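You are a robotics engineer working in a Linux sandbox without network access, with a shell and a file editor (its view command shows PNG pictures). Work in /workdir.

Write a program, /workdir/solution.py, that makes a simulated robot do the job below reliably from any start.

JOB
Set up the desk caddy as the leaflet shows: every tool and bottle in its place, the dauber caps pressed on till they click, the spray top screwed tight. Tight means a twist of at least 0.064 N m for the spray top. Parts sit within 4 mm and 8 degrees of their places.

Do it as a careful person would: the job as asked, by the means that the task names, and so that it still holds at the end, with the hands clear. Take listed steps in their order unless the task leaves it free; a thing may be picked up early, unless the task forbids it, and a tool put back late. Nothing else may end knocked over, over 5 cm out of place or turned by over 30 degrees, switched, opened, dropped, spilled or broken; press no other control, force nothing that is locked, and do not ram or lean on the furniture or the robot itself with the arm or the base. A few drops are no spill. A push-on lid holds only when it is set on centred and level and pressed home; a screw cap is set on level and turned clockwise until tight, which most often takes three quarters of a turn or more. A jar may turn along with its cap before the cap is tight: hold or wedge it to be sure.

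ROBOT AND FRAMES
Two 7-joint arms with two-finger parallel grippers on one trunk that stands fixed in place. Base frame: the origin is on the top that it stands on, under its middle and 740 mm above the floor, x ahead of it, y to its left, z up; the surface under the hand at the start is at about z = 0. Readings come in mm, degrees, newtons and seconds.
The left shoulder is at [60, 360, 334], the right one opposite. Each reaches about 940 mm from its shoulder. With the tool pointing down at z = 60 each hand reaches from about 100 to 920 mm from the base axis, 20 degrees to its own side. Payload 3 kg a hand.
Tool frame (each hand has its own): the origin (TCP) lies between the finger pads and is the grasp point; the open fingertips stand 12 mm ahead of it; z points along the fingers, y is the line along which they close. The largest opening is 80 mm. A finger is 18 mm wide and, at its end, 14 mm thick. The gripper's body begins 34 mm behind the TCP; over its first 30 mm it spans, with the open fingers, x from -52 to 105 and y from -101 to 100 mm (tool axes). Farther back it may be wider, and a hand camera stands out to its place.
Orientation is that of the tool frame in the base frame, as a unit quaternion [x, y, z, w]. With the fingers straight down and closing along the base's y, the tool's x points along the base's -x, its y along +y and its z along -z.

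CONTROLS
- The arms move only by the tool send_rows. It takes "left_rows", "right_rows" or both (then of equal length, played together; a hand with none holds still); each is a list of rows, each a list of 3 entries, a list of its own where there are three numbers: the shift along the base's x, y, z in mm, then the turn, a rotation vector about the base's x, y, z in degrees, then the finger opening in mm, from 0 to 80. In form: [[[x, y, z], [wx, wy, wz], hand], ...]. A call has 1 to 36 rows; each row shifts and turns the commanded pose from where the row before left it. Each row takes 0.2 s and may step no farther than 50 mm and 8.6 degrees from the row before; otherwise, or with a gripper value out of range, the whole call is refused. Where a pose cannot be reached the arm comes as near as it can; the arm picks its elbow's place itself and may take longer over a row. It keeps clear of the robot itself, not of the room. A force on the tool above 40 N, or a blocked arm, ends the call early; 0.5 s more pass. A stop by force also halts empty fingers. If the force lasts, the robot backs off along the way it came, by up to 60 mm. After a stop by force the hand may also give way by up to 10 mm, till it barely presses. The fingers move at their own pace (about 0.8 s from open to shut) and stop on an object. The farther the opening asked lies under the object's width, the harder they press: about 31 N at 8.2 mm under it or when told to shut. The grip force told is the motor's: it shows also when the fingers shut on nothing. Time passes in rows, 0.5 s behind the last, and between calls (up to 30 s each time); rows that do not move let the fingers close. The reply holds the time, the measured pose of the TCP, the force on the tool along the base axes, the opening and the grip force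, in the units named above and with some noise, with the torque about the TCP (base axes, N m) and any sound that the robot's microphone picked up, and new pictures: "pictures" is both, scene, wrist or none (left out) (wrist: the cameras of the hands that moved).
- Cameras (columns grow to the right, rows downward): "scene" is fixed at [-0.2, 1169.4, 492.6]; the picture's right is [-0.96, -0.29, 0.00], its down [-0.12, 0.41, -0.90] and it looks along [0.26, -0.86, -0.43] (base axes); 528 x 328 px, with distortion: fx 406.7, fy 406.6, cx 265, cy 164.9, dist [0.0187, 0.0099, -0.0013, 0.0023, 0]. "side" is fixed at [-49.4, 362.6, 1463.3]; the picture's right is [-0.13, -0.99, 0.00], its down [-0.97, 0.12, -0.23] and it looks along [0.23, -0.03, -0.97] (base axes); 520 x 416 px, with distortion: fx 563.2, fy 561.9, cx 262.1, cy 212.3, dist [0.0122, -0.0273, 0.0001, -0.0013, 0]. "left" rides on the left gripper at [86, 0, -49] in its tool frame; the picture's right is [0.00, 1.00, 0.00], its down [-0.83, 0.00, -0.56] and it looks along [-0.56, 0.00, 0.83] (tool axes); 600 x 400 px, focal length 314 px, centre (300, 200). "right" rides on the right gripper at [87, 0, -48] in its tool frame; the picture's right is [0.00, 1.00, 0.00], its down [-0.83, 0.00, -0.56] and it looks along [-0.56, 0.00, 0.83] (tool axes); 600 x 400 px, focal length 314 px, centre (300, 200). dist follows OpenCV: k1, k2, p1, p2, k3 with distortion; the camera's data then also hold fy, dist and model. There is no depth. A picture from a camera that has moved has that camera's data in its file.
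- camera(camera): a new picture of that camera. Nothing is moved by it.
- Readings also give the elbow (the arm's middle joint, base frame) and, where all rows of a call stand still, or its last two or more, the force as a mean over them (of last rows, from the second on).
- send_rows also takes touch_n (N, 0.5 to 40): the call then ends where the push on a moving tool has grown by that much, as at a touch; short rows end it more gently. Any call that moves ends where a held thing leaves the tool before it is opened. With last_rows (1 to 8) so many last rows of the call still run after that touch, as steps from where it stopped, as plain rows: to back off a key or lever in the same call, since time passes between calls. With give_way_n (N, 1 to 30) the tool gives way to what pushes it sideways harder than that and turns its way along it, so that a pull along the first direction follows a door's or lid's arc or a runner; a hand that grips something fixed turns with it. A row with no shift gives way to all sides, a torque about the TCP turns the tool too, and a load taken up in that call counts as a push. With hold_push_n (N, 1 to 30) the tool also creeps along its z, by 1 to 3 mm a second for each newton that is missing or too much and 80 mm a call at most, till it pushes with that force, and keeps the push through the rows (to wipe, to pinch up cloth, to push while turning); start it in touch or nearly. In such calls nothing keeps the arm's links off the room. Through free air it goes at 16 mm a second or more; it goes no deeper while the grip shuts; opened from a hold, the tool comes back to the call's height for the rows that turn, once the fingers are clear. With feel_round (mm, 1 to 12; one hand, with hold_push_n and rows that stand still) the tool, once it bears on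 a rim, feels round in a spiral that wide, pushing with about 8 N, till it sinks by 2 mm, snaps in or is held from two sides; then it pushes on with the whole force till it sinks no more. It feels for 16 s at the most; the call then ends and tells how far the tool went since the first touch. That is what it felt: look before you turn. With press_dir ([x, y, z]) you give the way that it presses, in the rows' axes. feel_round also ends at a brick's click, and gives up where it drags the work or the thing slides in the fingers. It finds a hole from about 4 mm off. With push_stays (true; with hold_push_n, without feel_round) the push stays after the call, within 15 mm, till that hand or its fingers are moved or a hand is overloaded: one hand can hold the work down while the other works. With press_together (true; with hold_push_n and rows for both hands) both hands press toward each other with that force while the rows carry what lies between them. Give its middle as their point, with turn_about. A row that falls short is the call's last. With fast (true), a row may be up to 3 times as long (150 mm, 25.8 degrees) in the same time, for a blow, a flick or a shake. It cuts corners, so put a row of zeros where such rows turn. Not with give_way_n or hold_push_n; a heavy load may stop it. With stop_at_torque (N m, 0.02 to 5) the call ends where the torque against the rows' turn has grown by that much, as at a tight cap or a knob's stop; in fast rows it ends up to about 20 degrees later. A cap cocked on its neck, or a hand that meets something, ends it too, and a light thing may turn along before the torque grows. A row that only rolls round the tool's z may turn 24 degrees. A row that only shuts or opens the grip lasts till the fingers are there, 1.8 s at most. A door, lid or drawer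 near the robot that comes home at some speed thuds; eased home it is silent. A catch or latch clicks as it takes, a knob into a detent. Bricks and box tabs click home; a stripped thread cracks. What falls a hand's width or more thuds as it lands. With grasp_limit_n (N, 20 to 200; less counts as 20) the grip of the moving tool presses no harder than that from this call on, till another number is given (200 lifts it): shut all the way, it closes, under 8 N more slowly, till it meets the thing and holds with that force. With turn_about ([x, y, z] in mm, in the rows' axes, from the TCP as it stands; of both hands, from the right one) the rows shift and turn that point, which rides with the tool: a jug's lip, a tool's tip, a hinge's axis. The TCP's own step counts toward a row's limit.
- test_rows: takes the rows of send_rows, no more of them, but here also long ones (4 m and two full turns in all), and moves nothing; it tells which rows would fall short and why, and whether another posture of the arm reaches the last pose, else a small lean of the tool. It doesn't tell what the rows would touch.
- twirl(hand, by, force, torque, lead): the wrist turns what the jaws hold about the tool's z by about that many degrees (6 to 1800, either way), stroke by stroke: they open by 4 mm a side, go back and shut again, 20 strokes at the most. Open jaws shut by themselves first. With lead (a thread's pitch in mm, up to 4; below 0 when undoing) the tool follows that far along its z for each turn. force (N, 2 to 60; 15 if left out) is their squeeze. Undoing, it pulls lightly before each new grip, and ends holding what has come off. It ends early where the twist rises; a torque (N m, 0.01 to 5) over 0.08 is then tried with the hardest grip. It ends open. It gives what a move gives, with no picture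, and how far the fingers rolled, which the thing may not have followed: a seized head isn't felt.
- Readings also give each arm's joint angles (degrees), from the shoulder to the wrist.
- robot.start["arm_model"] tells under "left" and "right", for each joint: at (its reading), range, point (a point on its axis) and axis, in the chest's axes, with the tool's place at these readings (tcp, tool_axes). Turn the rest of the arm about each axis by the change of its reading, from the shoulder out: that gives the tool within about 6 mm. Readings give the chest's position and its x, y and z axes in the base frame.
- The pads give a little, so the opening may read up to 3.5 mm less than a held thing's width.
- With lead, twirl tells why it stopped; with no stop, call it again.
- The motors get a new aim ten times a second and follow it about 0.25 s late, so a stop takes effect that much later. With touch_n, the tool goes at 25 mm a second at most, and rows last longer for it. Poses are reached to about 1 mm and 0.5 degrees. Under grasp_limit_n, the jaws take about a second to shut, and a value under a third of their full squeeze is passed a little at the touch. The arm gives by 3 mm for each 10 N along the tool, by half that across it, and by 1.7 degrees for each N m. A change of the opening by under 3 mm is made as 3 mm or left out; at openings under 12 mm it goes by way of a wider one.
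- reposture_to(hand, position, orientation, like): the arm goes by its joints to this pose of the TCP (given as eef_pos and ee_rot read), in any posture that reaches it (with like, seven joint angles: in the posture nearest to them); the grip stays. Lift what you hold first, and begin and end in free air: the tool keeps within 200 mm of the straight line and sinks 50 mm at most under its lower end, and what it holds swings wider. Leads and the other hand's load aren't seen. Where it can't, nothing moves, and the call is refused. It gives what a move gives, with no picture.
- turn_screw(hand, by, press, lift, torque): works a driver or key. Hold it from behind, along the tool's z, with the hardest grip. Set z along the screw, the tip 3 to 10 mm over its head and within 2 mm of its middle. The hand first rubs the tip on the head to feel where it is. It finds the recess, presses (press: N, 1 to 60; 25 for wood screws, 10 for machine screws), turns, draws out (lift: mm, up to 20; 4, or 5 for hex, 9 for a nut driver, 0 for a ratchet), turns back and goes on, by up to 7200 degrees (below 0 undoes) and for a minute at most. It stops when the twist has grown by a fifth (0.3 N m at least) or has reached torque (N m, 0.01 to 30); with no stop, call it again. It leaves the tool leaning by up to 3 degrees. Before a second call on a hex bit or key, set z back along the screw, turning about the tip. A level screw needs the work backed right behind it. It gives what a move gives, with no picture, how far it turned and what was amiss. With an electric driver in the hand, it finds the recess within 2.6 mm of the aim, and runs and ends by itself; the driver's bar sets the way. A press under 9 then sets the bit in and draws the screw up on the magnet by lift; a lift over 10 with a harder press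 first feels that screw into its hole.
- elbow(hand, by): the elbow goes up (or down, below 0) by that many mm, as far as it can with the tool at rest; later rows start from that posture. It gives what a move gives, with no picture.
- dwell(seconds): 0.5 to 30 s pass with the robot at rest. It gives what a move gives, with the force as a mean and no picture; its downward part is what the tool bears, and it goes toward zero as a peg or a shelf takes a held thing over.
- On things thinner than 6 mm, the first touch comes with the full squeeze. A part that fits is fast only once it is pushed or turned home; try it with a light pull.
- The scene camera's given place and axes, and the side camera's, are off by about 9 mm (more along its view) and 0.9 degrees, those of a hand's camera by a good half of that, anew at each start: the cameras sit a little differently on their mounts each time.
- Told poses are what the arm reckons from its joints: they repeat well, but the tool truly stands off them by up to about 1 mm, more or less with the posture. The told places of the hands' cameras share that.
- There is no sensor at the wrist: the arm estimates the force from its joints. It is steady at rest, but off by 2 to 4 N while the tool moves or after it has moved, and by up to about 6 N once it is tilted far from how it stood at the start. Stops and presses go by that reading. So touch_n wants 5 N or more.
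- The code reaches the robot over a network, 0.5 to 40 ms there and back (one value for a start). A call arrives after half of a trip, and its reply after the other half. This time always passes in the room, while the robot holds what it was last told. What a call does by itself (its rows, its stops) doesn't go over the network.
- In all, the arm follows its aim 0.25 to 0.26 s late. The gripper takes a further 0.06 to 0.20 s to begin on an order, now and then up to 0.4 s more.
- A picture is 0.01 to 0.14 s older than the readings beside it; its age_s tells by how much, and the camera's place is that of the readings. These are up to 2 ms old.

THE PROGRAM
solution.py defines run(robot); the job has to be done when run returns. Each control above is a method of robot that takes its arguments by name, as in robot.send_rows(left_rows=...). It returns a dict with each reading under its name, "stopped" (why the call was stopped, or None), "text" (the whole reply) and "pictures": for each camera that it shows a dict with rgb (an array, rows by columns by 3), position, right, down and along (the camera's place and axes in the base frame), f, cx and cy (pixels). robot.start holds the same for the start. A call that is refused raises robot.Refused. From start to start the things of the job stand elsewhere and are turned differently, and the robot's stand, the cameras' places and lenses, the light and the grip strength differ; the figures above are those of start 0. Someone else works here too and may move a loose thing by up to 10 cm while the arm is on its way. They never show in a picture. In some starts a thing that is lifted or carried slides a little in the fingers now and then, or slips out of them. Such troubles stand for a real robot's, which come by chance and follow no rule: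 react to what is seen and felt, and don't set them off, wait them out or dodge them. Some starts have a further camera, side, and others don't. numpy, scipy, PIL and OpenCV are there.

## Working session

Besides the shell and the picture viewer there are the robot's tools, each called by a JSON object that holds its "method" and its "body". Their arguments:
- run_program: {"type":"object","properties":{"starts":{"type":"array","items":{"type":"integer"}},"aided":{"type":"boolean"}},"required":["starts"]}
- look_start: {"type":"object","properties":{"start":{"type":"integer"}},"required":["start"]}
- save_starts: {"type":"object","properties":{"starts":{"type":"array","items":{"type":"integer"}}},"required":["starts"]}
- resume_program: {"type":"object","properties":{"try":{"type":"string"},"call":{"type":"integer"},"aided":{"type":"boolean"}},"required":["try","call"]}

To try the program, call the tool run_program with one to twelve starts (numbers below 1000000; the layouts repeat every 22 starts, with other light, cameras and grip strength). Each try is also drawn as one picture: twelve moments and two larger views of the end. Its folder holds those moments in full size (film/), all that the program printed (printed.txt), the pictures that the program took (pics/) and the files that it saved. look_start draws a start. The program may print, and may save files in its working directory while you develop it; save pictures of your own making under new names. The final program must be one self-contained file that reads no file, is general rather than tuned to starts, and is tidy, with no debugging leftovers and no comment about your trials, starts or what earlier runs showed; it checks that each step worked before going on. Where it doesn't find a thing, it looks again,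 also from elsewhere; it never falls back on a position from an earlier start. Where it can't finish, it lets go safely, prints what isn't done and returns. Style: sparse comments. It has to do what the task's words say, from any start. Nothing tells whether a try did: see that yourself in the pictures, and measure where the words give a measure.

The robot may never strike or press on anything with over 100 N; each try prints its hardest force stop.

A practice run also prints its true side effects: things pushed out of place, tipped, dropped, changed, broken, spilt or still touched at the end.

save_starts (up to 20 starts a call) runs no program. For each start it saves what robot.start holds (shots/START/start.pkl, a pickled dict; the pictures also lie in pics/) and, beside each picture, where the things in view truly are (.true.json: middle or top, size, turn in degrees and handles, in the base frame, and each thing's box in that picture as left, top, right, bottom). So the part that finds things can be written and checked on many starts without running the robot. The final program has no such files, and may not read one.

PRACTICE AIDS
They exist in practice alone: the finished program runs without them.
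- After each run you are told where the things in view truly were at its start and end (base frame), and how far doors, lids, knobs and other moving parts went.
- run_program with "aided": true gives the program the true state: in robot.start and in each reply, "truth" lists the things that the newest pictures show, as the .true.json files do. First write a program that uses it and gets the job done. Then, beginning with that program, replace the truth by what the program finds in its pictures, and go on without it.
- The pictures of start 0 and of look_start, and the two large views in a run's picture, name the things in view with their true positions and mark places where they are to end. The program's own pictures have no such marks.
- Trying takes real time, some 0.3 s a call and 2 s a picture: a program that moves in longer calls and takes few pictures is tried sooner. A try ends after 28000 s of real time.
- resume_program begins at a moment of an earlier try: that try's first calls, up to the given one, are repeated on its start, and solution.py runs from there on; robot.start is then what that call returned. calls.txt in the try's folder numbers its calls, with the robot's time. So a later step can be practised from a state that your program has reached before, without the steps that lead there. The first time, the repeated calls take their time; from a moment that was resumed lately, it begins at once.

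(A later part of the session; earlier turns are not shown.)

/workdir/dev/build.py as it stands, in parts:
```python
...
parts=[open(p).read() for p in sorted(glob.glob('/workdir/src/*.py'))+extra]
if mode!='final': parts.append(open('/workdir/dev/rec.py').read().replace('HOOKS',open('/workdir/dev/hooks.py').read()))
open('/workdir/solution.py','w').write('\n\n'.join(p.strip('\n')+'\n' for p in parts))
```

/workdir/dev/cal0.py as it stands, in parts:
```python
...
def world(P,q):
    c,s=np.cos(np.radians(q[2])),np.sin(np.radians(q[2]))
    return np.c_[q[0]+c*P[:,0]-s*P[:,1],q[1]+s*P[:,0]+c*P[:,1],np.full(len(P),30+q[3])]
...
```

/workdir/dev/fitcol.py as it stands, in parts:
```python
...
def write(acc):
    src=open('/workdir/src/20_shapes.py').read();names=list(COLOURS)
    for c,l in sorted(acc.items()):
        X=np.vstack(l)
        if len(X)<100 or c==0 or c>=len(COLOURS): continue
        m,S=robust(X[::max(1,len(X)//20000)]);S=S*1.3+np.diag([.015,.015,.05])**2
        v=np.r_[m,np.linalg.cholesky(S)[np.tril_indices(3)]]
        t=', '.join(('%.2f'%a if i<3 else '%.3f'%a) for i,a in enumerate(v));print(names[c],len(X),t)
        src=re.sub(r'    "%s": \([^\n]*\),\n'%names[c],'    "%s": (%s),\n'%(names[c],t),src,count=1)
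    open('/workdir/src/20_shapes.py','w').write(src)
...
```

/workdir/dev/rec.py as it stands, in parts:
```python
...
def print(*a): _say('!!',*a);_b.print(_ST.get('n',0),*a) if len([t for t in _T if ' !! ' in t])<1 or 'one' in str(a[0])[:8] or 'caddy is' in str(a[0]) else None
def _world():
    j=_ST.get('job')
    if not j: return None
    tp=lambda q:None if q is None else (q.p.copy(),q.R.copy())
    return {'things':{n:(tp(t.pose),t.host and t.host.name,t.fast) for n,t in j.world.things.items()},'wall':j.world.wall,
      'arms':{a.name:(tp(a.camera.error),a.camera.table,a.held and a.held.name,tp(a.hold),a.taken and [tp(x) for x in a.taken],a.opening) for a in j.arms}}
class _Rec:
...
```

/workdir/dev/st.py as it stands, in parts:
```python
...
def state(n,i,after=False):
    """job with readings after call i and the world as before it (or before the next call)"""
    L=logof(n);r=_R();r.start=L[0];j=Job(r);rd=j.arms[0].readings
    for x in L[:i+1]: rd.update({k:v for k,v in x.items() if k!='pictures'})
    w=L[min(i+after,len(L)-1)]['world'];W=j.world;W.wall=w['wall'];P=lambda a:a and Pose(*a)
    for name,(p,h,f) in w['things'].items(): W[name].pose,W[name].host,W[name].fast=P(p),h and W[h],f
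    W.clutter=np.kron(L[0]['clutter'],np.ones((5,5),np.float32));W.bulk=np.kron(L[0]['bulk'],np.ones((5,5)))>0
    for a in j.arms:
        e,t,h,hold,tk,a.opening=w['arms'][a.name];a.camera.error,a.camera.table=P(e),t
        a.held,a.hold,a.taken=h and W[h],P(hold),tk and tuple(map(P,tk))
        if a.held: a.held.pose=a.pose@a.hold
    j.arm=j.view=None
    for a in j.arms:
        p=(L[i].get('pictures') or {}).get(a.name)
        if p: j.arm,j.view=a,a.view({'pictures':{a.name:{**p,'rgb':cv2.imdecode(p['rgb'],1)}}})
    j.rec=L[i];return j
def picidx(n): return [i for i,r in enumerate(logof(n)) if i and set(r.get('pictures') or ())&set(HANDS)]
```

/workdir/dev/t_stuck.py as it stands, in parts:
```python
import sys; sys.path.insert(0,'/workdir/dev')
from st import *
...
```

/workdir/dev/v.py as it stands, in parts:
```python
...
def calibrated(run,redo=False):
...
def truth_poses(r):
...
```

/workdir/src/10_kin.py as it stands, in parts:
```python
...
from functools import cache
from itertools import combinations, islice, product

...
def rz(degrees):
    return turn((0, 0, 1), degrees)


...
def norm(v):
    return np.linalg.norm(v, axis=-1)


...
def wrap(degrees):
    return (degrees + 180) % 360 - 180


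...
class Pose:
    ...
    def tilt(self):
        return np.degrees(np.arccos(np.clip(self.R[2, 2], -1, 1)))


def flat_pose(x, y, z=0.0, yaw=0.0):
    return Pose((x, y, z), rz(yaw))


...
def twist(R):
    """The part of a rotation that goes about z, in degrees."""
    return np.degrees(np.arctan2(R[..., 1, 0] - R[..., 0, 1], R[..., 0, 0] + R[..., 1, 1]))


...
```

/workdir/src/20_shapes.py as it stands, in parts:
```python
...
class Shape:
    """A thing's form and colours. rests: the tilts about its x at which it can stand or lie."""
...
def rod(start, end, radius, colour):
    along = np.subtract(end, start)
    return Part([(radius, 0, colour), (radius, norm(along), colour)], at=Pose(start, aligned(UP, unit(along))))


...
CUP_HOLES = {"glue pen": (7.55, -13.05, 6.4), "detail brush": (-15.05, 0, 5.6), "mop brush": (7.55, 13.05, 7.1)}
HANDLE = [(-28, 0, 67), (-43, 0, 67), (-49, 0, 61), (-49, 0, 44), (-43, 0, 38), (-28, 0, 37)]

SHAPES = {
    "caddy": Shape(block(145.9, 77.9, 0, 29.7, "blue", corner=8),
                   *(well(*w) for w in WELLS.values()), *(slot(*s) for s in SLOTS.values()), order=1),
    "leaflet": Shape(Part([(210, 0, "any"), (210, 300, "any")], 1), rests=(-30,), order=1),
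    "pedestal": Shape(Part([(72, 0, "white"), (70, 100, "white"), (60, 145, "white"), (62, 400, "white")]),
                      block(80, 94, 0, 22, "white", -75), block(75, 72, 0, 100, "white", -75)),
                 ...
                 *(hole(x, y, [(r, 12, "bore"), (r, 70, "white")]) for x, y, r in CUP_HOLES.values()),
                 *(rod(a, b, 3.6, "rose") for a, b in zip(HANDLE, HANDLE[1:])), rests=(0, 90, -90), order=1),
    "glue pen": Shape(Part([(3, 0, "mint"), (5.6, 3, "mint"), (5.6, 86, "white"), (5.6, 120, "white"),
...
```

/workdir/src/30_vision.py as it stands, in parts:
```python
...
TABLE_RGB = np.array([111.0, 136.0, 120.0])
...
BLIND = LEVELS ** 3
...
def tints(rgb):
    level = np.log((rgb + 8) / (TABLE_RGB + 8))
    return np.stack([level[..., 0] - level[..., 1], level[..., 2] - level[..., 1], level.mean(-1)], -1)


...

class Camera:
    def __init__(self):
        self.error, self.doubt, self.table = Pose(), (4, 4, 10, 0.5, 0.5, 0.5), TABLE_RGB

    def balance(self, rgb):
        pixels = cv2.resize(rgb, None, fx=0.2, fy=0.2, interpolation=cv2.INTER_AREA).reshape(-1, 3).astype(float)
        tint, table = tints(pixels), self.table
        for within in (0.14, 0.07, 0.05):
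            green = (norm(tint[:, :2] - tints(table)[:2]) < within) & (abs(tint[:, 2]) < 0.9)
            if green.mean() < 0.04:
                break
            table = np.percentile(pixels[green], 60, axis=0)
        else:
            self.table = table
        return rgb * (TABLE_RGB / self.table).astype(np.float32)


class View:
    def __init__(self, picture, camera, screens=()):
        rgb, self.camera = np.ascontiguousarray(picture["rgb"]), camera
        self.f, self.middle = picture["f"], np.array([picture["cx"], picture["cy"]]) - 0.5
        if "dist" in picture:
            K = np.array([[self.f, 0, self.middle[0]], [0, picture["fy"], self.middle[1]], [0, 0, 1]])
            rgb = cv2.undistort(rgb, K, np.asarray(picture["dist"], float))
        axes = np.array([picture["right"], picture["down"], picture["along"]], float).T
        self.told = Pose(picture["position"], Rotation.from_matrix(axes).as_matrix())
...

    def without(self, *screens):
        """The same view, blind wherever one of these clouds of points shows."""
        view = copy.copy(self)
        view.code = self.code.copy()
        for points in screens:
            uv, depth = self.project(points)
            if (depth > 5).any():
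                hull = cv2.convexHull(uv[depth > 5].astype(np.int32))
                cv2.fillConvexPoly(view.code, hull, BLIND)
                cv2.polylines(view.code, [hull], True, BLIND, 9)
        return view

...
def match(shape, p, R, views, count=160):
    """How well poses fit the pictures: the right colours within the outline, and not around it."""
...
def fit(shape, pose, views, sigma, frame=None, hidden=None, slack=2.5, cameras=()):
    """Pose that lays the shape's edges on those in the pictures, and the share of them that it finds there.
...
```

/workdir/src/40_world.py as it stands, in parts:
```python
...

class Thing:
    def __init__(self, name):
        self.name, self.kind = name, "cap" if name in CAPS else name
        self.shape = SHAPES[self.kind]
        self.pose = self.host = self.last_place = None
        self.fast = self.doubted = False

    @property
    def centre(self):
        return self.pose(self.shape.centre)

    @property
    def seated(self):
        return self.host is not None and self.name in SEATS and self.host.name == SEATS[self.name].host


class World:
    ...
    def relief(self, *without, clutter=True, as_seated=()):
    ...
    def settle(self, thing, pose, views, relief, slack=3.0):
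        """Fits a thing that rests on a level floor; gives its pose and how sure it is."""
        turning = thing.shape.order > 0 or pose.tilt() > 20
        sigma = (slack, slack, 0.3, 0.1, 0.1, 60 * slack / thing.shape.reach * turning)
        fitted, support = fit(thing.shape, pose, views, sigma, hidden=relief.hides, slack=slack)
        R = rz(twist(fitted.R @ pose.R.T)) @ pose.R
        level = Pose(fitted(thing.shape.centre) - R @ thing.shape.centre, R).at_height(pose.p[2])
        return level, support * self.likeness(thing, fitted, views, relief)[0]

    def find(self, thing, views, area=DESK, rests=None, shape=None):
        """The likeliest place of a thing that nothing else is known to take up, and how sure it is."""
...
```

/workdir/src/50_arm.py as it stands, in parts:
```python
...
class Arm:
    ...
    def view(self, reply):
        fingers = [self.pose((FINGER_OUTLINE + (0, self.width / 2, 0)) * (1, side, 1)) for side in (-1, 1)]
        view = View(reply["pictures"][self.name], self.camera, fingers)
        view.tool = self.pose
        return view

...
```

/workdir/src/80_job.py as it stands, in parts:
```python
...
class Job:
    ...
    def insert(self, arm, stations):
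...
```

```bash
cd /workdir && python - <<'EOF'
def sub(p,*pairs):
    s=open(p).read()
    for a,b in pairs:
        assert s.count(a)==1,(p,a,s.count(a));s=s.replace(a,b)
    open(p,'w').write(s)
def between(p,a,b,new):
    s=open(p).read();i=s.index(a);k=s.index(b,i) if b else len(s);open(p,'w').write(s[:i]+new+s[k:])
import inspect
open('dev/ed.py','w').write('''def sub(p,*pairs):
    p='/workdir/'+p;s=open(p).read()
    for a,b in pairs:
        assert s.count(a)==1,(p,a,s.count(a));s=s.replace(a,b)
    open(p,'w').write(s)
def between(p,a,b,new):
    p='/workdir/'+p;s=open(p).read();i=s.index(a);k=s.index(b,i) if b else len(s);open(p,'w').write(s[:i]+new+s[k:])
''')
between('src/30_vision.py','class Camera:','class View:','''class Camera:
    def __init__(self):
        self.error, self.doubt, self.tables = Pose(), (4, 4, 10, 0.5, 0.5, 0.5), []

    def balance(self, rgb):
        """Evens out cast and exposure by the desk's green. The first pictures settle the cast."""
        pixels = cv2.resize(rgb, None, fx=0.2, fy=0.2, interpolation=cv2.INTER_AREA).reshape(-1, 3).astype(float)
        settled = len(self.tables) >= 6
        tint, table = tints(pixels), np.median(self.tables, 0) if settled else TABLE_RGB
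        for within in (0.045,) if settled else (0.14, 0.07, 0.05):
            green = (norm(tint[:, :2] - tints(table)[:2]) < within) & (abs(tint[:, 2]) < 0.9)
            if green.mean() > 0.04:
                seen = np.percentile(pixels[green], 60, axis=0)
                table = table * seen.sum() / table.sum() if settled else seen
        if not settled:
            self.tables.append(table)
        return rgb * (TABLE_RGB / table).astype(np.float32)


''')
sub('src/20_shapes.py',('''HANDLE = [(-28, 0, 67), (-43, 0, 67), (-49, 0, 61), (-49, 0, 44), (-43, 0, 38), (-28, 0, 37)]
''','''HANDLE = Shape(*(rod(a, b, 3.6, "rose") for a, b in pairwise(
    [(-28, 0, 67), (-43, 0, 67), (-49, 0, 61), (-49, 0, 44), (-43, 0, 38), (-28, 0, 37)])))
'''),('''*(rod(a, b, 3.6, "rose") for a, b in zip(HANDLE, HANDLE[1:])), rests''','''*HANDLE.parts, rests'''))
sub('src/10_kin.py',("islice, product","islice, pairwise, product"))
sub('src/40_world.py',('''        turning = thing.shape.order > 0 or pose.tilt() > 20
''','''        turning = thing.shape.order > 0 or pose.tilt() > 20
        if thing.kind == "cup" and pose.tilt() < 20:
            pose = by_handle(fit(thing.shape, pose, views, (slack, slack, 0, 0, 0, 0), slack=slack)[0], views)
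'''),('''class Thing:''','''def by_handle(pose, views):
    """The cup's pose, turned to where its handle shows."""
    views = [view.without(pose(SHAPES["cup"].parts[0].corners.reshape(-1, 3)), edge=1) for view in views]
    yaws = np.arange(0, 360, 3.0)
    score = match(HANDLE, np.tile(pose.p, (len(yaws), 1)), pose.R @ rz(yaws), views)
    best = score.argmax() if score.max() > max(score[0], 0.05) + 0.1 else 0
    return pose @ flat_pose(0, 0, 0, yaws[best])


class Thing:'''))
sub('src/30_vision.py',("def without(self, *screens):","def without(self, *screens, edge=9):"),("True, BLIND, 9)","True, BLIND, edge)"))
sub('dev/rec.py',("a.camera.table,","a.camera.tables,"))
sub('dev/st.py',("a.camera.error,a.camera.table=P(e),t","a.camera.error,a.camera.tables=P(e),(list(t) if isinstance(t,list) else [np.array(L[40]['world']['arms'][a.name][1])]*6)"))
EOF
cat > dev/t_cup.py <<'EOF'
import sys; sys.path.insert(0,'/workdir/dev')
from st import *
out=[]
for run in SURV:
    L,V,cams,p=calibrated(run);T=truth_poses(L[0]);V=[v for v in V if v.pose.p[2]>370]
    W=World([np.array([60,360,334.]),np.array([60,-360,334.])]);W['caddy'].pose=p
    q,sure=W.find(W['cup'],V);out.append('%.0f/%.1f/%.2f'%(wrap(twist(q.R)-twist(T['cup'].R)),norm(q.p-T['cup'].p),sure))
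print(out)
for n,i in(('030_start64',457),('030_start49',269)):
    i=[k for k in picidx(n) if k>=i-2][0];j=state(n,i);q,sure=j.world.settle(j.world['cup'],j.world['cup'].pose,[j.view],j.world.relief(j.world['cup'],clutter=False));print(i,twist(q.R),sure)
EOF
export OMP_NUM_THREADS=1; python dev/t_cup.py
```

```text
['110/721.8/0.32', '0/1.0/0.61', '-0/0.3/0.64', '0/0.7/0.60', '0/0.5/0.69', '-178/745.5/0.38', '-146/337.5/0.23', '-0/0.7/0.66', '0/0.5/0.66', '0/1.2/0.60', '-0/0.6/0.68', '105/374.1/0.33']
457 -125.78878064768334 0.664550492696673
269 73.30691226218701 0.5341291427612305
```

```bash
cd /workdir && wc -l src/*.py dev/*.py
```

```text
   198 src/10_kin.py
   266 src/20_shapes.py
   305 src/30_vision.py
   192 src/40_world.py
   211 src/50_arm.py
   403 src/60_plan.py
    39 src/70_pilot.py
   192 src/75_lookout.py
   304 src/80_job.py
    44 dev/base0.py
     6 dev/build.py
    56 dev/cal0.py
     7 dev/ed.py
    19 dev/ev.py
    18 dev/exp1.py
    33 dev/exp10.py
    34 dev/exp11.py
    32 dev/exp2.py
    13 dev/exp3.py
     7 dev/exp4.py
    14 dev/exp5.py
     9 dev/exp6.py
    14 dev/exp7.py
    24 dev/exp8.py
    27 dev/exp9.py
    24 dev/exp_meas.py
    38 dev/exp_survey.py
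    34 dev/fake.py
    39 dev/fitcol.py
    36 dev/fitcol2.py
    21 dev/fitcol3.py
    36 dev/geo.py
    41 dev/hl.py
    26 dev/hooks.py
    29 dev/kin0.py
    12 dev/lg.py
    18 dev/mkfound.py
    14 dev/mosaic.py
    19 dev/ortho.py
    11 dev/pv.py
    53 dev/rec.py
    26 dev/st.py
    15 dev/sv.py
    10 dev/t_cup.py
    16 dev/t_fing.py
    26 dev/t_near.py
    28 dev/t_one.py
    14 dev/t_plan.py
    13 dev/t_rel.py
    24 dev/t_search.py
    22 dev/t_shape.py
     8 dev/t_stuck.py
    15 dev/t_why.py
    28 dev/t_world.py
    19 dev/tab.py
    13 dev/tr.py
    55 dev/tune.py
    33 dev/tune_caddy.py
    46 dev/v.py
  3329 total
```

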